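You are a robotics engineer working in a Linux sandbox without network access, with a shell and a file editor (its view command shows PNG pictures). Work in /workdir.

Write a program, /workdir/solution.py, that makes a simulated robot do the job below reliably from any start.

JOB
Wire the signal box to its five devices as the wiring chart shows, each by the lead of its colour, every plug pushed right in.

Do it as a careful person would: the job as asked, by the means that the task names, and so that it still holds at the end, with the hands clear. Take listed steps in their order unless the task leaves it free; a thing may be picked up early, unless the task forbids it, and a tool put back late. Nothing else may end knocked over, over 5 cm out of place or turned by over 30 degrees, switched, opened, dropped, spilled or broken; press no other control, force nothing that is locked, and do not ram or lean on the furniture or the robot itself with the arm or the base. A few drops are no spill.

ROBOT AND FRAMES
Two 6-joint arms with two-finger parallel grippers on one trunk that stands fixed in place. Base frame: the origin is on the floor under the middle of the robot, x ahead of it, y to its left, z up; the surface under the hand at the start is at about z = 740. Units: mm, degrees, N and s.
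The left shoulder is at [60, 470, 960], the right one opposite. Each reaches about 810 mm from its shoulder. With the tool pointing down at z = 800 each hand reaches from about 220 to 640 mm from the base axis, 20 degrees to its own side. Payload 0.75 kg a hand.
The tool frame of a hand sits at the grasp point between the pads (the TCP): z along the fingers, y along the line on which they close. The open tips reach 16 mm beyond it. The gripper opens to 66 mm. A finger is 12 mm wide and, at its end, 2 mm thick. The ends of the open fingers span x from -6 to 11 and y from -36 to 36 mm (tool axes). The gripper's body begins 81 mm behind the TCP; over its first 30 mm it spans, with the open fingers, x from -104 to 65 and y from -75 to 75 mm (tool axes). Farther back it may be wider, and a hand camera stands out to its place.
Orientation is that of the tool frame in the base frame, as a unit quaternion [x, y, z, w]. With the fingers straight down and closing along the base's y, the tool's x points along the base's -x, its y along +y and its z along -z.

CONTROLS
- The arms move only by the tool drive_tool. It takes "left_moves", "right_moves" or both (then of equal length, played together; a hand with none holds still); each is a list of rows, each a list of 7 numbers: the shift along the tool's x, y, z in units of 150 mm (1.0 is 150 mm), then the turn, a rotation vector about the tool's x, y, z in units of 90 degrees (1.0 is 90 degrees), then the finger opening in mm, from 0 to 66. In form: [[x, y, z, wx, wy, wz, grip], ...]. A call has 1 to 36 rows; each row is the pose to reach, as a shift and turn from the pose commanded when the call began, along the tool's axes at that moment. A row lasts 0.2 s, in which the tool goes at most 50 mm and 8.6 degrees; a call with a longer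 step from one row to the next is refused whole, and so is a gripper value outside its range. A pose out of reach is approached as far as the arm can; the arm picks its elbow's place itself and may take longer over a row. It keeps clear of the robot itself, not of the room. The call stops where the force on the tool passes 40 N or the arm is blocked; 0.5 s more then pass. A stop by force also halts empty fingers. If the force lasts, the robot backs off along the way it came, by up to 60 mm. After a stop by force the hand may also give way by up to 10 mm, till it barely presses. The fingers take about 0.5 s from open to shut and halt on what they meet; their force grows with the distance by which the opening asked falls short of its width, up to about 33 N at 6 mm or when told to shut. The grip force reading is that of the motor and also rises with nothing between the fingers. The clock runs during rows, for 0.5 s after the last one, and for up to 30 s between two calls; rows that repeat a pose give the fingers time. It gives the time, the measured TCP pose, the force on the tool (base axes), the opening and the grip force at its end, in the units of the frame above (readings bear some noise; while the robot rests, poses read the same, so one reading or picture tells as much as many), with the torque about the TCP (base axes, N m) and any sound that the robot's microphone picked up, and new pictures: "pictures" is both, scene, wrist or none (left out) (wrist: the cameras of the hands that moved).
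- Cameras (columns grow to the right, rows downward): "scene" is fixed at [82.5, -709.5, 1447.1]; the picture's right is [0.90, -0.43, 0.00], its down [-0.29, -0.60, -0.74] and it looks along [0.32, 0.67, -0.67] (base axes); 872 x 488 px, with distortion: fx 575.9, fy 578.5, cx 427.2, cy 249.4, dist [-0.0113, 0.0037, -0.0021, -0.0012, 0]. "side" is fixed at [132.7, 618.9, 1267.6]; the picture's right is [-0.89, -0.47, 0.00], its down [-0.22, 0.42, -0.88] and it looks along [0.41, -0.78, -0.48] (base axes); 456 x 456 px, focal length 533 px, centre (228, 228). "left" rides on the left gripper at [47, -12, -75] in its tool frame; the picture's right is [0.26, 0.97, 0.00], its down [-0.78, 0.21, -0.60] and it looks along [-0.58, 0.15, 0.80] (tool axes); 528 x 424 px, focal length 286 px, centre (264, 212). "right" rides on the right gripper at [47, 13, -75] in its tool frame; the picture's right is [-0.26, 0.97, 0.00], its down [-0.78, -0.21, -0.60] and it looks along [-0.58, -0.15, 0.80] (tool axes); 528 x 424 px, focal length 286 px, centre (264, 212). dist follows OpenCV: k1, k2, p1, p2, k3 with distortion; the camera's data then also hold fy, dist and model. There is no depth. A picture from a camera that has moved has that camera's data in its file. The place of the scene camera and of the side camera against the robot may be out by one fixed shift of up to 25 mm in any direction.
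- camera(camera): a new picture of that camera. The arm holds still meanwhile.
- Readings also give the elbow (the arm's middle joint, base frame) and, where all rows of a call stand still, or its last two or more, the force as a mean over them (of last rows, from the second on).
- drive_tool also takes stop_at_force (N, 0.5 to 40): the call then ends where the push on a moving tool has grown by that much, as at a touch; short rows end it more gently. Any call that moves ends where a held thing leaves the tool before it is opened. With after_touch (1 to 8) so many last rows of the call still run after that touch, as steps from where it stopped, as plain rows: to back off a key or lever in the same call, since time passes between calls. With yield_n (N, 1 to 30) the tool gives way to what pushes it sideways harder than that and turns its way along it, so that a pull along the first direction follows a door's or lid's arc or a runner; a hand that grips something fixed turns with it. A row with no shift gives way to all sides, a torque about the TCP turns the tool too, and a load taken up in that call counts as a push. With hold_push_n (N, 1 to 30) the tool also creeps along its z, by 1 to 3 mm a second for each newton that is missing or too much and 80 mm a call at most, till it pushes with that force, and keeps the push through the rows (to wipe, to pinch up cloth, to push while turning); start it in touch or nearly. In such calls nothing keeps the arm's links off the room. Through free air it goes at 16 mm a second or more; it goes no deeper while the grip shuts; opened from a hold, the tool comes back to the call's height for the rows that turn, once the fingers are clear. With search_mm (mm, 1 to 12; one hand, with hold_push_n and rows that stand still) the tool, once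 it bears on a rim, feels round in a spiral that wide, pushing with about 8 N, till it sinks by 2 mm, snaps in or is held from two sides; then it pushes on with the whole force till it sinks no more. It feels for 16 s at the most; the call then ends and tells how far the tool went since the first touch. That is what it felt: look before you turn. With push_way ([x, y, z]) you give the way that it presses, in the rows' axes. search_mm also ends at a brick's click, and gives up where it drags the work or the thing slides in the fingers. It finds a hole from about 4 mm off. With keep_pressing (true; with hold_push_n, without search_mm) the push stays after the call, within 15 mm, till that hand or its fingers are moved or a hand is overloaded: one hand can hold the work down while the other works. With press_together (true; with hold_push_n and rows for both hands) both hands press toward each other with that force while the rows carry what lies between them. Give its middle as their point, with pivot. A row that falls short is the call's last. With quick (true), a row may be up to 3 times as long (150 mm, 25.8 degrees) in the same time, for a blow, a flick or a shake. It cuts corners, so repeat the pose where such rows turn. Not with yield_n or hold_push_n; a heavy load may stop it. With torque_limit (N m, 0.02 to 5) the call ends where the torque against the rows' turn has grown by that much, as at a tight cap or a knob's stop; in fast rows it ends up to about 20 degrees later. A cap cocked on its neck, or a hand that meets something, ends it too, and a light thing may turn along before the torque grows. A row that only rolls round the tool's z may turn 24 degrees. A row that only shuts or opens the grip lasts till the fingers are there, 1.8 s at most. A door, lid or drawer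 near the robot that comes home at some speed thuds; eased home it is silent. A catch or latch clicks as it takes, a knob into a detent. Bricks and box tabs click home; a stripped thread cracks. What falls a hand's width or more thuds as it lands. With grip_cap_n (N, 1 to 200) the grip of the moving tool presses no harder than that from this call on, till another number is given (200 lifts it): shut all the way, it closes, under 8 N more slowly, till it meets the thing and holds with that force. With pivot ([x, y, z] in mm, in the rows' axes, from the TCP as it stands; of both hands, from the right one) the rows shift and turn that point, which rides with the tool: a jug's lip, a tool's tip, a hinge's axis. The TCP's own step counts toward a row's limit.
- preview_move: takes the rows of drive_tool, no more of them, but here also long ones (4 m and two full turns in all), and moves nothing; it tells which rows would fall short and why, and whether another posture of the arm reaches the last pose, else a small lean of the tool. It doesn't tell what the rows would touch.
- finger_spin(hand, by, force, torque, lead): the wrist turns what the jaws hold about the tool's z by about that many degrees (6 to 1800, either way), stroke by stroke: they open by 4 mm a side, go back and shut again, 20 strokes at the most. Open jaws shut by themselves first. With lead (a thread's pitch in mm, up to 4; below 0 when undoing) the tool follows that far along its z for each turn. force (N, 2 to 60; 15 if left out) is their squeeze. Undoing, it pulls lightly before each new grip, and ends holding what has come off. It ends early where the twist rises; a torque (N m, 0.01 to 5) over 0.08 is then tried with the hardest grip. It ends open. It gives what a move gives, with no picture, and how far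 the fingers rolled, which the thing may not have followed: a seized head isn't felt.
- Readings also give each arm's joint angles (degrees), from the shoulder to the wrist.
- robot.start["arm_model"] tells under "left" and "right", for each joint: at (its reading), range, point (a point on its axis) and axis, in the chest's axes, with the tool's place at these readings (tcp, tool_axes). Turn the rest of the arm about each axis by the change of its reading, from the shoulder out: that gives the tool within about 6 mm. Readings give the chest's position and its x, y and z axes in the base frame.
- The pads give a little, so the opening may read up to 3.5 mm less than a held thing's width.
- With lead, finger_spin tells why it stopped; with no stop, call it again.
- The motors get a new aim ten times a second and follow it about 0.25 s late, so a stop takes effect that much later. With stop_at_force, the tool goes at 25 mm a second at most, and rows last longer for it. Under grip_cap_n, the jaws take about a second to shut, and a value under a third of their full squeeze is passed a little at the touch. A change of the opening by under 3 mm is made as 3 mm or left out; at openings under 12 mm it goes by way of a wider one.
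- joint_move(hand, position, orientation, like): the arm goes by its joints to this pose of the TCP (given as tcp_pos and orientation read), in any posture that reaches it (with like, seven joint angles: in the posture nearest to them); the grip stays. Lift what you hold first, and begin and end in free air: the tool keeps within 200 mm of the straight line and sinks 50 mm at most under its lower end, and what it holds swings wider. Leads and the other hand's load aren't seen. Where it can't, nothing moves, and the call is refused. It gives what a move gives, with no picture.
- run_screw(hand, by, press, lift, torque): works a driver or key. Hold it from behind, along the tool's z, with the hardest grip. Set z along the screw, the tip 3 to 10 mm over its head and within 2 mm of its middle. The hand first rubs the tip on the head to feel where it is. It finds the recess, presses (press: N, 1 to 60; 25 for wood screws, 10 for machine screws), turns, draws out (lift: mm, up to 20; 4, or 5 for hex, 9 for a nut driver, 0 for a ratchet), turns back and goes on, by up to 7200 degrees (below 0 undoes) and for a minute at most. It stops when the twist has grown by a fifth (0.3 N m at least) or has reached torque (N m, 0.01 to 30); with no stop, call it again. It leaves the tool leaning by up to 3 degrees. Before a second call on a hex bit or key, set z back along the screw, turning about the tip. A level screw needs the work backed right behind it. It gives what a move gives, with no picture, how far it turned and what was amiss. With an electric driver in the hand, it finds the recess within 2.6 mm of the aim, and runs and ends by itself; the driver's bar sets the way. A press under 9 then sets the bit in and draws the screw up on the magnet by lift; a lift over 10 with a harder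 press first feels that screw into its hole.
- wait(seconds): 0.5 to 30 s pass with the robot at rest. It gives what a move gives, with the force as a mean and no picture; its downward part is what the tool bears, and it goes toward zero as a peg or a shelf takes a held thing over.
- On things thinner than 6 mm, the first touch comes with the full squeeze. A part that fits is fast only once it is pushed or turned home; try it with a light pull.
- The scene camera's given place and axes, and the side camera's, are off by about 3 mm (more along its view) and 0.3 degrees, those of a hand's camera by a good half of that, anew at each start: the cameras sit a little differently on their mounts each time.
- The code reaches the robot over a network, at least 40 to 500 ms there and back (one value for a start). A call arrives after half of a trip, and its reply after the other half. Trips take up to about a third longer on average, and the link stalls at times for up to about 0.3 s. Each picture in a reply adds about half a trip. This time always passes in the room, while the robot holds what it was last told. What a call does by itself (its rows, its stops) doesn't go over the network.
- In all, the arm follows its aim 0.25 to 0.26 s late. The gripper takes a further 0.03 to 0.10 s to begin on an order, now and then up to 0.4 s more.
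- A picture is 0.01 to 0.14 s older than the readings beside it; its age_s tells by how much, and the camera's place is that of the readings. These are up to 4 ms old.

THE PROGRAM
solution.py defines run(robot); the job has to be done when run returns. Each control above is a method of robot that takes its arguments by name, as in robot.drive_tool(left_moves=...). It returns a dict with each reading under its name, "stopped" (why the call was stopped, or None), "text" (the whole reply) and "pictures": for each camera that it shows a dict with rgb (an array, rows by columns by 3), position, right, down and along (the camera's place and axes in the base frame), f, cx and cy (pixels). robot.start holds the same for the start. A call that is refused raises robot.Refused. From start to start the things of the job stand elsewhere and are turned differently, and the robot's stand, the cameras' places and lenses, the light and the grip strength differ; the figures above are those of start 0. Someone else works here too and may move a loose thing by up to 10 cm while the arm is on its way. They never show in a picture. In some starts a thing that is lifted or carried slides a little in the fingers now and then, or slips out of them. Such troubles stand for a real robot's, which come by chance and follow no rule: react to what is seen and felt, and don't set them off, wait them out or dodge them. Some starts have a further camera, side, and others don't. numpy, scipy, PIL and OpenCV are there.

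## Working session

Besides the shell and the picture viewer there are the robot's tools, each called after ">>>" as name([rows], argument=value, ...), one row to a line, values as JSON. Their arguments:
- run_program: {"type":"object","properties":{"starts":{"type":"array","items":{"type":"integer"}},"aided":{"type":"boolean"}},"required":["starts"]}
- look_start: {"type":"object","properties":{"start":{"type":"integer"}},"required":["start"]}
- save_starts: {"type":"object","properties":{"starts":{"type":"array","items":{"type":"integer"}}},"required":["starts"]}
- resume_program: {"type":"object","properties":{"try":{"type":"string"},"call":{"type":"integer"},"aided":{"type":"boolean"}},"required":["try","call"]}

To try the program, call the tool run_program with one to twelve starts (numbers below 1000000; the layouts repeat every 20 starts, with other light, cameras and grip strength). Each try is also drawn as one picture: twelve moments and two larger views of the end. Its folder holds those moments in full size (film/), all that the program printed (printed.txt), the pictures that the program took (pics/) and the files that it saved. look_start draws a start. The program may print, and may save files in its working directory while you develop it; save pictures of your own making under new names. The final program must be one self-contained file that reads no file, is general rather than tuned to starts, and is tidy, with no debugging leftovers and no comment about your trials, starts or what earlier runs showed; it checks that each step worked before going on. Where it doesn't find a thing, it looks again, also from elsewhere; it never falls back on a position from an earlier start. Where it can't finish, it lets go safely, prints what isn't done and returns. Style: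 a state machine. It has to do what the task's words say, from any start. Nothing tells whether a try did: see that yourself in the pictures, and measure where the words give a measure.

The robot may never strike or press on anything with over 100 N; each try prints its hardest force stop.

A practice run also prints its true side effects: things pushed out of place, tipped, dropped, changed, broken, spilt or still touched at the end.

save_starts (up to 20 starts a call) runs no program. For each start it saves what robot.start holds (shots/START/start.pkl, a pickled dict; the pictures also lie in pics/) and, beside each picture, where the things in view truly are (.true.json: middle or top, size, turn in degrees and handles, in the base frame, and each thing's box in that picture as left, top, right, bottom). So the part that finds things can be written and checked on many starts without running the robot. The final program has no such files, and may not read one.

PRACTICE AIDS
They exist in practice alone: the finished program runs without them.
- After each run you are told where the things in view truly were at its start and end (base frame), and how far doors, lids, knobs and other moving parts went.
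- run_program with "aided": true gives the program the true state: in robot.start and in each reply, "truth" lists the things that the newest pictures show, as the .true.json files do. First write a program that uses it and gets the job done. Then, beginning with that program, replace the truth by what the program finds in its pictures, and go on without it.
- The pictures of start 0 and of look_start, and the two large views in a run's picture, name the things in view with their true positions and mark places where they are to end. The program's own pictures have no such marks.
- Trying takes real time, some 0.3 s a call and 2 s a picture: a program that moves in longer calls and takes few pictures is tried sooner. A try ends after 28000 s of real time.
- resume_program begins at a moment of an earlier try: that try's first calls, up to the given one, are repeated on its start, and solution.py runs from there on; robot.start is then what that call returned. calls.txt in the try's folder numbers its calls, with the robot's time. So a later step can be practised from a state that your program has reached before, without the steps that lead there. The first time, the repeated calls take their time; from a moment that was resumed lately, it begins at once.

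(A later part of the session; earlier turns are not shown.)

```bash
cd /workdir && ls && wc -l src/*.py && cat src/a_head.py src/b_row.py
```

```text
__pycache__
ba0.py
ba1.py
c1.py
c2.py
c3.py
dev.py
devlib.py
e1.py
e2.py
e3.py
e4.py
e5.py
e6.py
e7.py
fitk.py
font.py
geo.py
h1.py
h2.py
h3.py
j1.py
j2.py
j3.py
j4.py
j5.py
j6.py
j7.py
l1.py
loc.py
locs.pkl
log.py
mk.sh
off.py
old
pics
runs
shots
show.py
solution.py
src
start0
t1.py
t2.py
t3.py
t4.py
t5.py
t6.py
t7.py
v
x1.py
x2.py
  143 src/a_head.py
  251 src/b_row.py
  183 src/c_plug.py
   46 src/d_chart.py
  111 src/e_arm.py
  427 src/f_job.py
 1161 total
"""Wires the signal box to its five devices as the wiring chart shows.

The hand cameras find the box, the devices, the chart and the plugs. The lettering and sockets of
the bolted row also serve to calibrate both arms, whose readings are degrees off. Units: mm, degrees, N.
"""
from collections import Counter

import cv2
import numpy as np
from scipy.optimize import linear_sum_assignment, minimize

X, Y, Z = np.eye(3)
TABLE = 740.0
HUES = {'red': 358, 'orange': 26, 'yellow': 46, 'green': 148, 'blue': 218}
DEVICES = ('DOOR', 'CHUCK', 'AIR', 'LAMP', 'STOP')
PORTS = ('1', '2', '3', '4', '5')
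WIDE, NARROW, SHUT = 66.0, 26.0, 0.0     # finger openings


# ------------------------------------------------------------------ geometry

def turn(vector):
    """Rotation matrix of a rotation vector."""
    return cv2.Rodrigues(np.radians(np.asarray(vector, float)))[0]


def turn_vector(matrix):
    return np.degrees(cv2.Rodrigues(matrix)[0].ravel())


def from_quaternion(quaternion):
    v, w = np.array(quaternion[:3], float), quaternion[3]
    size = max(np.linalg.norm(v), 1e-9)
    return turn(v / size * 2 * np.degrees(np.arctan2(size, w)))


def nearest_rotation(matrix):
    u, _, vt = np.linalg.svd(matrix)
    return u @ vt


def wrap(angle):
    return (angle + 180) % 360 - 180


def hand_axes(heading, tilt):
    """Tool axes with the fingers down, their tips swung forward along the heading by the tilt."""
    return turn(Z * heading) @ turn(Y * (180 - tilt))


class Chain:
    """Kinematics of one arm."""
    JOINTS = [0, 1, 3, 4, 5, 6]

    def __init__(self, start, side):
        model, chest = start['arm_model'][side], np.array(start['chest position'])
        axes = np.array(model['axis'])[self.JOINTS]
        self.axes = axes / np.linalg.norm(axes, axis=1, keepdims=True)
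        self.points = np.array(model['point'])[self.JOINTS] + chest
        self.at = np.array(model['at'])[self.JOINTS]
        self.range = np.array(model['range'])[self.JOINTS]
        self.tcp = np.array(model['tcp']) + chest
        self.tool = nearest_rotation(np.array(model['tool_axes']).T)

    def forward(self, q):
        """The tool's place and axes, and each joint's point and axis."""
        R, t, points, axes = np.eye(3), np.zeros(3), np.empty((6, 3)), np.empty((6, 3))
        for i in range(6):
            points[i], axes[i] = R @ self.points[i] + t, R @ self.axes[i]
            R = R @ turn(self.axes[i] * (q[i] - self.at[i]))
            t = points[i] - R @ self.points[i]
        return R @ self.tcp + t, R @ self.tool, points, axes

    def inverse(self, p, R, q):
        """The joint angles near q that give this pose, or None."""
        q = np.array(q, float)
        for _ in range(60):
            at, axes_now, points, axes = self.forward(q)
            error = np.r_[p - at, 3 * turn_vector(R @ axes_now.T)]
            if np.abs(error).max() < .01:
                return q
            J = np.r_[np.radians(np.cross(axes, at - points)).T, 3 * axes.T]
            step = np.linalg.solve(J.T @ J + 1e-3 * np.eye(6), J.T @ error)
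            q += step * min(1, 12 / np.abs(step).max())
        return None


# ------------------------------------------------------------------ pictures

class View:
    """One picture of a hand camera, placed by the arm's calibration."""

    def __init__(self, arm, picture):
        self.arm, self.q, self.rgb = arm, arm.q.copy(), picture['rgb']
        self.gray = cv2.cvtColor(self.rgb, cv2.COLOR_RGB2GRAY).astype(np.float32)
        self.value = self.rgb.max(2).astype(np.float32)
        self.f, self.centre = picture['f'], np.array([picture['cx'], picture['cy']]) - .5
        p, R = arm.chain.forward(self.q)[:2]
        self.mount_axes = R.T @ nearest_rotation(np.array([picture[k] for k in ('right', 'down', 'along')]).T)
        self.mount = R.T @ (np.array(picture['position']) - p)
        self.sightings = []
        self.place()

    def place(self):
        arm = self.arm
        p, self.hand_axes, points, self.joint_axes = arm.chain.forward(self.q + arm.joint_error)
        self.hand, self.joint_points = p + arm.stand_error, points + arm.stand_error
        self.t = self.hand + self.hand_axes @ (self.mount + arm.mount_error)
        self.R = self.hand_axes @ self.mount_axes @ turn(arm.aim_error)

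    def project(self, points):
        d = (np.asarray(points) - self.t) @ self.R
        return self.f * d[..., :2] / np.maximum(d[..., 2:], 1) + self.centre

    def sees(self, point, margin=8):
        u, v = self.project(point)
        h, w = self.gray.shape
        return (point - self.t) @ self.R[:, 2] > 20 and margin < u < w - margin and margin < v < h - margin

    def flatten(self, image, middle, right, down, width, height):
        """The image as it lies on a plane; right and down are the steps of one pixel there."""
        corner = middle - right * (width - 1) / 2 - down * (height - 1) / 2
        K = np.array([[self.f, 0, self.centre[0]], [0, self.f, self.centre[1]], [0, 0, 1]])
        H = K @ self.R.T @ np.c_[right, down, corner - self.t]
        flat = cv2.warpPerspective(image, H, (width, height), flags=cv2.INTER_LINEAR | cv2.WARP_INVERSE_MAP)
        flat[H[2, 0] * np.arange(width) + H[2, 1] * np.arange(height)[:, None] + H[2, 2] < 10] = 0
        return flat

    def split_colours(self):
        """Sets how far each pixel is of each lead's colour, and how far it is dark like the fingers."""
        rgb = self.rgb.astype(np.float32)
        low = rgb[:rgb.shape[0] // 3].reshape(-1, 3)[::7]
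        plain = low[(low.min(1) > .5 * low.max(1)) & (low.max(1) > .6 * np.percentile(low.max(1), 85))]
        table = np.median(plain if len(plain) > 50 else low, axis=0)
        hue, saturation, value = cv2.split(cv2.cvtColor(rgb / np.maximum(table, 1), cv2.COLOR_RGB2HSV))
        strong = np.clip((saturation - .22) / .26, 0, 1) * np.clip((saturation * value - .05) / .06, 0, 1)
        apart = np.array([np.abs(wrap(hue - h)) for h in HUES.values()])
        nearest = np.where(apart.min(0) < 35, apart.argmin(0), -1)
        self.tint = {name: strong * (nearest == i) for i, name in enumerate(HUES)}
        self.coloured, self.chroma = sum(self.tint.values()), saturation * value
        self.dark = np.clip((.42 - value) / .12, 0, 1) * (1 - self.coloured)


# ------------------------------------------------------------------ lettering

def arc(x, y, rx, ry, first, last):
    a = np.radians(np.linspace(first, last, 16))
    return list(zip(x + rx * np.cos(a), y + ry * np.sin(a)))


CAP = 14.1
STEM = [(2.85, -1), (2.85, 15)]
FONT = {  # a bold sans: each letter as its width and its strokes
    ' ': (5.7, []),
    'A': (14.8, [[(1.6, -1), (7.1, 14), (7.7, 14), (13.1, -1)], [(4, 4.7), (10.8, 4.7)]]),
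    'C': (14.8, [arc(7.9, 7.05, 5.55, 6.05, 42, 318)]),
    'D': (14.8, [STEM, [(3, 1.1)] + arc(6.6, 7.05, 5.8, 5.95, -90, 90) + [(3, 13)]]),
    'E': (13.7, [STEM, [(3, 13), (11.3, 13)], [(3, 7.1), (10.7, 7.1)], [(3, 1.1), (11.7, 1.1)]]),
    'G': (15.9, [arc(8.1, 7.05, 5.75, 6.05, 45, 305) + [(13.2, 3), (13.2, 6.3), (9.4, 6.3)]]),
    'H': (14.8, [STEM, [(11.9, -1), (11.9, 15)], [(3, 7.25), (11.9, 7.25)]]),
    'I': (5.7, [STEM]),
    'K': (14.8, [STEM, [(3.5, 5.6), (13.3, 15)], [(6.6, 8), (13.6, -1)]]),
    'L': (12.5, [STEM, [(3, 1.1), (10.8, 1.1)]]),
    'M': (17.1, [[(2.7, -1), (2.7, 14), (3.7, 14), (8.5, .3), (13.4, 14), (14.4, 14), (14.4, -1)]]),
    'N': (14.8, [[(2.7, -1), (2.7, 14), (3.3, 14), (11.5, 0), (12.1, 0), (12.1, 15)]]),
    'O': (15.9, [arc(7.95, 7.05, 5.65, 6.05, 0, 180), arc(7.95, 7.05, 5.65, 6.05, 180, 360)]),
    'P': (13.7, [STEM, [(3, 6.1)] + arc(7.7, 9.55, 3.8, 3.45, -90, 90) + [(3, 13)]]),
    'R': (14.8, [STEM, [(3, 6.5)] + arc(8.3, 9.75, 3.7, 3.25, -90, 90) + [(3, 13)], [(8.7, 6.2), (13.3, -1)]]),
    'S': (13.7, [arc(6.7, 10.4, 4.2, 2.75, 15, 255) + arc(6.8, 4, 4.6, 3.05, 75, -165)]),
    'T': (12.5, [[(6.25, -1), (6.25, 13)], [(1.4, 13), (11.1, 13)]]),
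    'U': (14.8, [[(2.7, 15)] + arc(7.35, 5.4, 4.65, 4.45, 180, 360) + [(12, 15)]]),
    '1': (11.4, [[(2.3, 10.9), (5.9, 13.4), (6.2, 13.4), (6.2, 1)], [(2.4, .9), (9.7, .9)]]),
    '2': (11.4, [arc(5.7, 10.1, 3.3, 3.05, 165, -35) + [(3, 3.4), (1.9, 1.1), (9.5, 1.1)]]),
    '3': (11.4, [arc(5.6, 10.3, 3.25, 2.85, 160, -100), arc(5.6, 4.15, 3.6, 3.2, 100, -165)]),
    '4': (11.4, [[(8.05, -1), (8.05, 14), (7.4, 14), (1.3, 4.3), (1.3, 3.9), (10.1, 3.9)]]),
    '5': (11.4, [[(8.9, 13), (3, 13), (2.5, 7.3)] + arc(5.7, 4.7, 3.65, 3.75, 125, -155)]),
}


def text_width(text):
    return sum(FONT[c][0] for c in text)


def lettering(text, height, width, step, span=None):
    """Ink picture of a text, or of a span of it, in pixels of the given step."""
    k, pad = 12, 4
    ink = np.zeros((int((CAP + 2 * pad) * k), int((text_width(text) + 2 * pad) * k)), np.uint8)
    for i, c in enumerate(text):
        for stroke in FONT[c][1]:
            for x in pad + text_width(text[:i]) + np.array([-.2, .2]):
                line = np.array([(x + a, pad + CAP - b) for a, b in stroke]) * k - .5
                cv2.polylines(ink, [np.int32(line * 16)], False, 255, int(2.35 * k), cv2.LINE_8, 4)
    ink[:int((pad - .1) * k)] = ink[int((pad + CAP + .1) * k):] = 0
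    first, last = span or (0, text_width(text))
    sx, sy = step * k * text_width(text) / width, step * k * CAP / height
    w, h = int((last - first) * k / sx + 2.4 / step), int((height + 3) / step)
    M = np.array([[sx, 0, (pad + (first + last) / 2) * k - .5 - (w - 1) / 2 * sx],
                  [0, sy, (pad + CAP / 2) * k - .5 - (h - 1) / 2 * sy]])
    ink = cv2.GaussianBlur(ink.astype(np.float32) / 255, (0, 0), .4 * sx)
    return cv2.warpAffine(ink, M, (w, h), flags=cv2.INTER_LINEAR | cv2.WARP_INVERSE_MAP)


def likeness(image, ink):
    """Normalised correlation at each shift; a faint grain keeps blank areas from matching."""
    grain = np.float32(np.add.outer(np.arange(image.shape[0]), np.arange(image.shape[1])) % 2)
    return cv2.matchTemplate(image + 2 * grain, ink, cv2.TM_CCOEFF_NORMED)


# ------------------------------------------------------------------ the box and the devices

UNITS = ('BOX',) + DEVICES
SOCKET_HEIGHT = 42.0
PORT_PITCH = 40.0
DEVICE_LABELS = {  # letter height, width, and whether the letters on the face are light
    'DOOR': (10.2, 45.0, True), 'CHUCK': (9.3, 44.7, True), 'AIR': (11.0, 27.1, False),
    'LAMP': (11.0, 44.0, True), 'STOP': (11.0, 40.8, False)}


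class Mark:
    """A socket or a piece of lettering; its offset counts from the middle of its unit's front foot."""

    def __init__(self, unit, offset, ink, step, on_top=False, socket=None, weight=1):
        self.unit, self.offset, self.ink, self.step = unit, np.array(offset, float), np.float32(ink), step
        self.down, self.normal = (-X, Z) if on_top else (-Z, -X)
        self.socket, self.weight = socket, weight

    def scores(self, view, place, across, upward):
        """How well it matches at each shift from the place."""
        h, w = self.ink.shape
        flat = view.flatten(view.value if self.socket else view.gray, place, -Y * self.step, self.down * self.step,
                            w + 2 * int(across / self.step), h + 2 * int(upward / self.step))
        blur = max(.6, .8 * np.linalg.norm(place - view.t) / view.f / self.step)
        ink = cv2.GaussianBlur(self.ink, (0, 0), blur, borderType=cv2.BORDER_REPLICATE)
        return likeness(flat, ink)

    def best(self, scores, view, place):
        """The best match's score and pixel."""
        i, j = np.unravel_index(scores.argmax(), scores.shape)
        rows, columns = scores.shape
        if not (0 < i < rows - 1 and 0 < j < columns - 1):
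            return 0, None
        di, dj = (.5 * (a - c) / min(a - 2 * b + c, -1e-9) for a, b, c in (scores[i - 1:i + 2, j], scores[i, j - 1:j + 2]))
        shift = -Y * (j + dj - columns // 2) + self.down * (i + di - rows // 2)
        return scores[i, j], view.project(place + self.step * shift)


def make_marks(step, by_letter):
    marks = []

    def text(unit, words, offset, height, width, light=False, on_top=False):
        whole = text_width(words)
        spans = [(text_width(words[:i]), text_width(words[:i + 1])) for i, c in enumerate(words) if c != ' ']
        for span in spans if by_letter else [(0, whole)]:
            ink = lettering(words, height, width, step, span) * (1 if light else -1)
            middle = offset - Y * (sum(span) - whole) / 2 * width / whole
            marks.append(Mark(unit, middle, ink, step, on_top, weight=min(len(words), 3)))

    def socket(unit, name, y):
        n = int(8.5 / step)
        radius = np.hypot(*np.mgrid[-n:n + 1, -n:n + 1]) * step
        hole, rim = (np.clip((r - radius) / step + .5, 0, 1) for r in (5.05, 5.9))
        ink = rim - hole if unit == 'LAMP' else -hole
        marks.append(Mark(unit, (0, y, SOCKET_HEIGHT), ink, step, socket=name))

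    for name, (height, width, light) in DEVICE_LABELS.items():
        socket(name, name, 0)
        text(name, name, np.array([0, .2, 15.3]), height, width, light)
        if by_letter:
            text(name, name, np.array([12.7, .2, 70.3]), height, width, on_top=True)
    for i, port in enumerate(PORTS):
        y = PORT_PITCH * (2 - i)
        socket('BOX', port, y)
        text('BOX', port, np.array([0, y + .15, 64.4]), 13.4, 11)
        if by_letter:
            text('BOX', port, np.array([16.3, y + .15, 80.3]), 15.6, 13, on_top=True)
    text('BOX', 'CELL SIGNALS', np.array([0, .1, 14.15]), 9, 90.3)
    return marks


class Row:
    """Where the box and the devices stand, fitted together with the errors of both arms."""
    ARM_SPREAD = np.r_[2, 1.5, 1.5, 5, 2, 5, [2] * 3, [.2] * 3, [4] * 3]

    def __init__(self, arms):
        self.arms, self.views = arms, []
        self.words, self.letters = make_marks(1., False), make_marks(.35, True)
        self.sockets = {m.socket: m for m in self.letters if m.socket}
        self.face, self.y = None, {}

    def place(self, mark):
        return np.array([self.face, self.y[mark.unit], TABLE]) + mark.offset

    def socket(self, name):
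        return self.place(self.sockets[name])

    def socket_seen(self, name, view):
        """The socket's place as this view alone shows it."""
        for mark, pixel in view.sightings:
            if mark.socket == name:
                ray = view.R @ np.r_[pixel - view.centre, view.f]
                return view.t + ray * (self.face - view.t[0]) / ray[0]
        return self.socket(name)

    def search(self, view, calibrated=False):
        """Looks for the units anywhere ahead."""
        R, t, best = view.R, view.t, None
        for roll in [0] if calibrated else (-8, -4, 0, 4, 8):
            view.R, view.t = turn(X * roll) @ R, view.hand + turn(X * roll) @ (t - view.hand)
            for face in [self.face] if calibrated else view.hand[0] + np.arange(80, 281, 25):
                foot = np.array([face, view.t[1], TABLE])
                scores = [m.scores(view, foot + m.offset, 220, 35) for m in self.words]
                votes = {unit: cv2.blur(sum(m.weight * cv2.dilate(np.clip(s - .5, 0, 1), np.ones((5, 5)))
                                            for m, s in zip(self.words, scores) if m.unit == unit), (5, 5))
                         for unit in UNITS}
                total = cv2.dilate(np.array([v.max(1) for v in votes.values()]), np.ones((1, 7))).sum(0)
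                if best is None or total.max() > best[0]:
                    best = total.max(), total.argmax(), foot, scores, votes, view.R, view.t
        _, level, foot, scores, votes, view.R, view.t = best
        rows, columns = np.indices(scores[0].shape)
        for unit, vote in votes.items():
            i, j = np.unravel_index(np.where(np.abs(rows - level) < 7, vote, 0).argmax(), vote.shape)
            if vote[i, j] < (2 if unit == 'BOX' else .9):
                continue
            near = np.hypot(rows - i, columns - j) < 7
            for mark, score in zip(self.words, scores):
                if mark.unit == unit:
                    match, pixel = mark.best(np.where(near, score, score - 1), view, foot + mark.offset)
                    if match > .65:
                        view.sightings.append((mark, pixel))
            self.y.setdefault(unit, foot[1] - (j - vote.shape[1] // 2))
            self.face = self.face or foot[0]
        view.place()
        if view not in self.views:
            self.views.append(view)

    def measure(self, view, reach=4.):
        """Finds the single letters and sockets near where they are expected."""
        view.sightings = []
        for mark in self.letters:
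            if mark.unit not in self.y:
                continue
            place = self.place(mark)
            distance = np.linalg.norm(view.t - place)
            if view.sees(place) and distance < 400 and (view.t - place) @ mark.normal > .35 * distance:
                match, pixel = mark.best(mark.scores(view, place, reach, reach), view, place)
                if match > .72:
                    view.sightings.append((mark, pixel))
        if view not in self.views:
            self.views.append(view)

    def misses(self, view):
        """How many pixels each sighting lies off."""
        return np.array([np.linalg.norm(view.project(self.place(m)) - pixel) for m, pixel in view.sightings])

    def adjust(self, noises):
        """Robust Gauss-Newton steps over all sightings, one for each pixel noise given."""
        size = len(self.ARM_SPREAD)
        for noise in noises:
            prior = np.r_[np.tile(self.ARM_SPREAD ** -2., 2), np.full(1 + len(UNITS), 1e-4)]
            A, b = np.diag(prior), -prior * np.r_[self.arms[0].errors, self.arms[1].errors, np.zeros(1 + len(UNITS))]
            for view in (v for v in self.views if v.sightings):
                P = np.array([self.place(m) for m, _ in view.sightings])
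                d, n, first = (P - view.t) @ view.R, len(P), size * self.arms.index(view.arm)
                moves = np.zeros((n, len(b), 3))
                moves[:, first:first + size] = np.concatenate([
                    -np.radians(np.cross(view.joint_axes, P[:, None] - view.joint_points)) @ view.R,
                    np.tile(-view.hand_axes.T @ view.R, (n, 1, 1)),
                    np.radians(np.cross(d[:, None], np.eye(3))),
                    np.tile(-view.R, (n, 1, 1))], axis=1)
                moves[:, 2 * size] = X @ view.R
                moves[range(n), [2 * size + 1 + UNITS.index(m.unit) for m, _ in view.sightings]] = Y @ view.R
                depth = d[:, None, 2:]
                J = view.f * (moves[..., :2] - moves[..., 2:] * d[:, None, :2] / depth) / depth
                error = np.array([pixel for _, pixel in view.sightings]) - view.project(P)
                weight = 1 / (noise ** 2 + (error ** 2).sum(1) / 4)
                A += np.einsum('n,nik,njk->ij', weight, J, J, optimize=True)
                b += np.einsum('n,nik,nk->i', weight, J, error)
            step = np.linalg.solve(A, b)
            for i, arm in enumerate(self.arms):
                arm.errors += step[i * size:(i + 1) * size]
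            self.face += step[2 * size]
            for unit in self.y:
                self.y[unit] += step[2 * size + 1 + UNITS.index(unit)]
            for view in self.views:
                view.place()

    def calibrate(self):
        self.adjust((30, 15, 8, 4, 2, 1.5, 1.5))
        for reach in (4., 2.5):
            for view in self.views:
                self.measure(view, reach)
            self.adjust((2, 1, .5, .5))
```

```bash
cd /workdir && cat src/c_plug.py src/e_arm.py
```

```text
# ------------------------------------------------------------------ plugs

PLUG_HALF = 8.0         # half the body's thickness
PLUG_TIP = 22.5         # from the plug's middle to the end of its pin
PIN_LENGTH = 10.0
BODY_MIDDLE = -10.0     # along the plug from its middle
HOLDS = (-9.5, -31., 7.5, -45.)     # where to grip it: body, boot, nut, cable
RING = np.array([(np.cos(a), np.sin(a)) for a in np.arange(12) * np.pi / 6])


def rounded_box(first, last, half, radius):
    """Points on the skin of a box with rounded edges."""
    ways = [(np.sin(a), np.cos(a) * c, np.cos(a) * s) for a in np.radians([-90, -60, -30, 0, 30, 60, 90]) for c, s in RING]
    ways, inner = np.round(ways, 6), half - radius
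    return np.array([(x, y, z) + radius * w for w in ways
                     for x in (first + radius, last - radius) for y in (-inner, inner) for z in (-inner, inner)
                     if w @ X * (x - (first + last) / 2) >= 0 and w @ Y * y >= 0 and w @ Z * z >= 0])


def cone(*sections):
    return np.array([(x, r * c, r * s) for x, r in sections for c, s in RING])


COLOURED_PARTS = (rounded_box(-22.5, 2.5, PLUG_HALF, 4.5), cone((-22, 5), (-32.5, 3)), cone((-32, 2.25), (-37, 2.25)))
METAL_PARTS = (cone((2.5, 7.6), (12.5, 7.6)), cone((12.5, 4.5), (PLUG_TIP, 4.5)))


class Plug:
    """A plug's pose: its middle, and its axes with x toward the pin."""

    def __init__(self, colour, middle, axes):
        self.colour, self.middle, self.axes = colour, np.array(middle, float), axes

    @property
    def heading(self):
        return np.degrees(np.arctan2(self.axes[1, 0], self.axes[0, 0]))

    def along(self, distance):
        return self.middle + distance * self.axes[:, 0]

    def within(self, p, R):
        """As seen from a frame."""
        return Plug(self.colour, R.T @ (self.middle - p), R.T @ self.axes)

    def carried(self, p, R):
        """Where it is when the frame that it is given in has this pose."""
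        return Plug(self.colour, p + R @ self.middle, R @ self.axes)

    def moved(self, change):
        """Shifted and turned about the body's middle, in its own axes."""
        axes = self.axes @ turn(change[3:])
        return Plug(self.colour, self.along(BODY_MIDDLE) + self.axes @ change[:3] - BODY_MIDDLE * axes[:, 0], axes)


class Patch:
    """The piece of a picture around a plug, in which its outline is fitted to its colour.

    covered tells how far fingers and other leads may be taken to lie before the plug.
    """

    def __init__(self, view, plug, covered=.8):
        self.view = view
        middle = plug.along(BODY_MIDDLE)
        self.scale = ((middle - view.t) @ view.R[:, 2]) / view.f * 3
        self.size = 270
        self.corner = view.project(middle) - self.size / 2 / self.scale
        M = np.c_[np.eye(2) / self.scale, self.corner]

        def cut(image, border):
            return cv2.warpAffine(image, M, (self.size,) * 2, flags=cv2.INTER_LINEAR | cv2.WARP_INVERSE_MAP, borderValue=border)
        self.own = cut(view.tint[plug.colour], 0)
        self.coloured = cut(view.coloured, 0)
        self.hidden = cut(view.dark + view.coloured - view.tint[plug.colour], 1)
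        chroma, core = cut(view.chroma, 0), cv2.erode(self.own, np.ones((9, 9)))
        full = cv2.GaussianBlur(chroma * core, (0, 0), 4) / np.maximum(cv2.GaussianBlur(core, (0, 0), 4), 1e-4)
        share = np.minimum(chroma / np.maximum(full, .02), 4 * self.own).clip(0, 1)
        self.gain = np.float32(2 * share - 1 + covered * self.hidden)

    def outline(self, plug, parts):
        mask = np.zeros((self.size,) * 2, np.uint8)
        for part in parts:
            pixels = (self.view.project(plug.middle + part @ plug.axes.T) - self.corner) * self.scale
            cv2.fillConvexPoly(mask, cv2.convexHull(np.int32(pixels * 16)), 1, cv2.LINE_8, 4)
        return mask

    def score(self, plug):
        """Square millimetres of the plug's colour within its outline, less those of the background."""
        mask = self.outline(plug, COLOURED_PARTS)
        return cv2.mean(self.gain, mask)[0] * cv2.countNonZero(mask) / 9

    def fit(self, plug, spreads):
        """The best pose near the given one; spreads tells how far each shift and turn may be off."""
        spreads = np.array(spreads, float)
        free = np.eye(6)[spreads > 0] * spreads
        steps = np.minimum(1, np.array([2, 2, 2, 8, 8, 8])[spreads > 0] / spreads[spreads > 0])
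        x = np.zeros(len(free))
        for size in (1, .5):
            x = minimize(lambda x: 3 * x @ x - self.score(plug.moved(x @ free)), x, method='Nelder-Mead', options={
                'initial_simplex': x + np.r_[[0 * x], size * np.diag(steps)], 'xatol': .01, 'fatol': .3, 'maxfev': 300}).x
        return plug.moved(x @ free)

    def shares(self, plug):
        """Shares of the outline in the plug's colour and in plain background, and of its rim in that colour."""
        mask = self.outline(plug, COLOURED_PARTS)
        rim = cv2.dilate(mask, np.ones((25, 25))) - cv2.dilate(mask, np.ones((7, 7)))
        own, hidden = cv2.mean(self.own, mask)[0], cv2.mean(self.hidden, mask)[0]
        return own, 1 - own - hidden, cv2.mean(self.own, rim)[0]

    def crowding(self, plug, where):
        """How much of either finger's landing place, at this distance along the plug, is taken by leads."""
        free = 1 - cv2.dilate(self.outline(plug, COLOURED_PARTS), np.ones((7, 7)))
        zones = (np.array([(where + x - .3 * z, side * y, z) for x in (-7, 7) for y in (8, 16) for z in (-5, 7)])
                 for side in (-1, 1))
        return max(cv2.mean(self.coloured, free * self.outline(plug, [zone]))[0] for zone in zones)


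def plugs_on_table(view, colour, face):
    """The plugs of a colour that lie in view, before the row's face."""
    size, level = 500, TABLE + PLUG_HALF
    middle = np.array([face - size / 2 - 8, view.t[1], level])
    flat = view.flatten(view.tint[colour], middle, X, Y, size, size)
    depth = cv2.distanceTransform(cv2.morphologyEx(np.uint8(flat > .5), cv2.MORPH_CLOSE, np.ones((3, 3))), cv2.DIST_L2, 5)
    depth, found = cv2.GaussianBlur(depth, (0, 0), 1.5), []
    for _ in range(6):
        _, top, _, at = cv2.minMaxLoc(depth)
        if top < 3.6:
            break
        cv2.circle(depth, at, 15, 0, -1)
        body = middle + np.r_[np.array(at) - (size - 1) / 2, 0]
        if np.linalg.norm(body - view.t) > 420 or body[0] - view.t[0] > 2.2 * (view.t[2] - level):
            continue
        guesses = [Plug(colour, body - BODY_MIDDLE * R[:, 0], R) for R in (turn(Z * h) for h in range(0, 360, 20))]
        patch = Patch(view, guesses[0])
        guess = max(guesses, key=patch.score)
        plug = max((patch.fit(guess.moved(np.r_[np.zeros(5), flip]), (8, 8, 0, 0, 0, 30)) for flip in (0, 180)), key=patch.score)
        plug.own, plug.bare, plug.spill = patch.shares(plug)
        plug.crowding = {where: patch.crowding(plug, where) for where in HOLDS}
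        plug.range = np.linalg.norm(plug.middle - view.t)
        found.append(plug)
    return found


class Bench:
    """What lies loose on the table, as last seen."""
    MIDDLE, STEP, SIZE = np.array([380, -120, TABLE + 3]), 2., (181, 501)

    def __init__(self):
        self.plugs = []
        self.leads = np.zeros(self.SIZE[::-1], bool)

    def note(self, view, face, colours, seated):
        """Takes in a view; only plugs of the given colours are looked for."""
        def flat(image):
            return view.flatten(image, self.MIDDLE, self.STEP * X, self.STEP * Y, *self.SIZE)
        self.leads = np.where(flat(1 - view.dark) > .7, flat(view.coloured) > .3, self.leads)
        self.plugs = [p for p in self.plugs if p.colour in colours
                      and not (view.sees(p.along(BODY_MIDDLE), 20) and Patch(view, p).shares(p)[1] > .6)]
        for plug in (p for colour in colours for p in plugs_on_table(view, colour, face)):
            plug.sure = plug.own > .6 and plug.bare < .27 and plug.spill < .2
            pixel = view.project(plug.along(BODY_MIDDLE))
            if not (plug.sure or plug.own > .25 and plug.bare < .15) or any(
                    np.linalg.norm(view.project(s.along(BODY_MIDDLE)) - pixel) < 16 * view.f / plug.range
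                    for s in seated if s.colour == plug.colour):
                continue
            plug.view = view
            twins = [p for p in self.plugs if p.colour == plug.colour
                     and np.linalg.norm(p.along(BODY_MIDDLE) - plug.along(BODY_MIDDLE)) < 14]
            if not any(p.sure > plug.sure or p.view is view and p.own > plug.own for p in twins):
                self.plugs = [p for p in self.plugs if p not in twins] + [plug]

    def spots(self, plug, face):
        """Places to lay the plug, the free and near ones first."""
        def cell(point):
            return np.round((point - self.MIDDLE)[..., :2] / self.STEP + (np.array(self.SIZE) - 1) / 2).astype(int)
        free = np.uint8(~self.leads)
        for other in self.plugs:
            cv2.line(free, cell(other.along(-20)).tolist(), cell(other.along(18)).tolist(), 0, 8)
        room = cv2.distanceTransform(free, cv2.DIST_L2, 5) * self.STEP
        spots = np.array([(x, y, TABLE + PLUG_HALF) for x in np.arange(350, face - 85, 10) for y in range(-520, 280, 10)])
        least = np.min([room[tuple(cell(spots + X * along).T[::-1])] for along in (-25, -10, 5, 20)], axis=0)
        return spots[np.argsort(np.linalg.norm(spots - plug.middle, axis=1) - 15 * np.minimum(least, 28))]


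# ------------------------------------------------------------------ the arms

class Trouble(Exception):
    """A step did not work."""


class Arm:
    """One arm, moved by its true pose. Its joints are springs with friction, so the order has to lead them."""
    STIFFNESS = np.array([3, 4.6, 5, 1.2, 2.6, .3])     # N m for each degree of lead
    SLACK = np.array([.15, 1.2, .45, 0, 0, 0])          # the lead that friction takes up

    def __init__(self, robot, side):
        self.robot, self.side, self.chain = robot, side, Chain(robot.start, side)
        self.errors = np.zeros(15)
        self.joint_error, self.mount_error, self.aim_error, self.stand_error = np.split(self.errors, [6, 9, 12])
        self.sag, self.way = np.array([0, -.5, 0, 0, 0, 0]), np.zeros(6)
        self.opening = WIDE
        self.read(robot.start)
        self.order = self.chain.forward(self.q)[:2]

    def read(self, reply):
        side = self.side
        angles = np.array(reply[side + '_joint angles'])[Chain.JOINTS]
        q = self.chain.inverse(np.array(reply[side + '_tcp_pos']), from_quaternion(reply[side + '_orientation']), angles)
        self.q = angles if q is None or np.abs(q - angles).max() > 3 else q
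        self.force, self.width = np.array(reply[side + '_ft_force']), reply[side + '_gripper_width']
        self.text = reply.get('text', '')

    def heard(self, sound):
        return any(line.startswith('heard') and sound in line for line in self.text.split('\n'))

    def pose(self):
        p, R = self.chain.forward(self.q + self.joint_error)[:2]
        return p + self.stand_error, R

    def joints_for(self, p, R, near):
        q = self.chain.inverse(p - self.stand_error, R, near + self.joint_error)
        return None if q is None else q - self.joint_error

    def reaches(self, p, R):
        """Whether it has this pose with elbow and wrist well bent."""
        wrist = p - 200 * R[:, 2] - self.chain.points[1]
        if np.linalg.norm(wrist) > 606:
            return False
        waist, heading = np.degrees([np.arctan2(wrist[1], wrist[0]), np.arctan2(-R[0, 1], R[1, 1])]) * self.chain.axes[0, 2]
        q = self.joints_for(p, R, np.array([waist, 30, 90, 0, 50, waist - heading]))
        return bool(q is not None and q[2] > 33 and q[4] > 10 and abs(q[3]) < 80
                    and (q > self.chain.range[:, 0] + 4).all() and (q < self.chain.range[:, 1] - 4).all())

    def drive(self, poses, picture=False):
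        """Plays orders, given as poses are read; returns a view if a picture is asked for."""
        p0, R0 = self.order
        rows = [np.r_[R0.T @ (p - p0) / 150, turn_vector(R0.T @ R) / 90, self.opening].tolist() for p, R in poses]
        reply = self.robot.drive_tool(pictures='wrist' if picture else 'none', **{self.side + '_moves': rows})
        self.read(reply)
        self.order = poses[-1]
        if reply['stopped']:
            self.order = self.chain.forward(self.q)[:2]
            raise Trouble('the %s arm was %s' % (self.side, reply['stopped']))
        return View(self, reply['pictures'][self.side]) if picture else None

    def grip(self, opening):
        """Sets the fingers and waits until they rest."""
        self.opening, start = opening, self.width
        for _ in range(4):
            before = self.width
            self.drive([self.order] * 2)
            if abs(self.width - opening) < 2 or abs(self.width - before) < .4 < abs(self.width - start):
                break

    def move(self, p, R, press=None, step=35., picture=False):
        """Goes straight to a true pose; press is a force that the hand is to exert there, and its point."""
        before, (p0, R0) = self.q, self.pose()
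        goal = self.joints_for(p, R, before)
        if goal is None:
            raise Trouble('a place is out of reach')
        at, _, points, axes = self.chain.forward(goal)
        J = np.radians(np.cross(axes, at - points)).T
        ending = np.linalg.lstsq(np.r_[J, axes.T], np.r_[p - p0, turn_vector(R @ R0.T)], rcond=1e-3)[0]
        self.way = np.where(np.abs(ending) > .04, np.sign(ending), self.way)
        lead = self.sag + self.SLACK * self.way
        if press:
            force, point = press
            lead = lead + np.cross(axes, at + point - p - points) @ force / 1000 / self.STIFFNESS
        view = self.glide(before + lead, goal + lead, step, picture)
        if not press:
            went = ((self.q - before) * self.way > .1)[:3]
            self.sag[:3] += .7 * went * np.clip(np.linalg.solve(J[:, :3], p - self.pose()[0]), -.8, .8)
        return view

    def glide(self, first, last, step, picture):
        """Orders a straight line between the poses of two sets of joint angles."""
        poses, (p0, R0) = [], self.order
        for (p, R), stride in ((self.chain.forward(first)[:2], 45.), (self.chain.forward(last)[:2], step)):
            spin = turn_vector(R @ R0.T)
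            n = int(max(min(np.linalg.norm(p - p0) / stride, 28), np.linalg.norm(spin) / 8)) + 1
            poses += [(p0 + s * (p - p0), turn(s * spin) @ R0) for s in np.arange(1, n + 1) / n]
            p0, R0 = p, R
        return self.drive(poses + poses[-1:] * (1 + picture), picture)

    def relax(self):
        """Stops pressing and leaves every joint in the middle of its slack."""
        self.way = np.zeros(6)
        self.glide(self.q + self.sag, self.q + self.sag, 45., False)

    def back_off(self, distance, picture=False):
        """Draws the fingers back along their own direction."""
        p, R = self.pose()
        return self.move(p - distance * R[:, 2], R, step=20., picture=picture)
```

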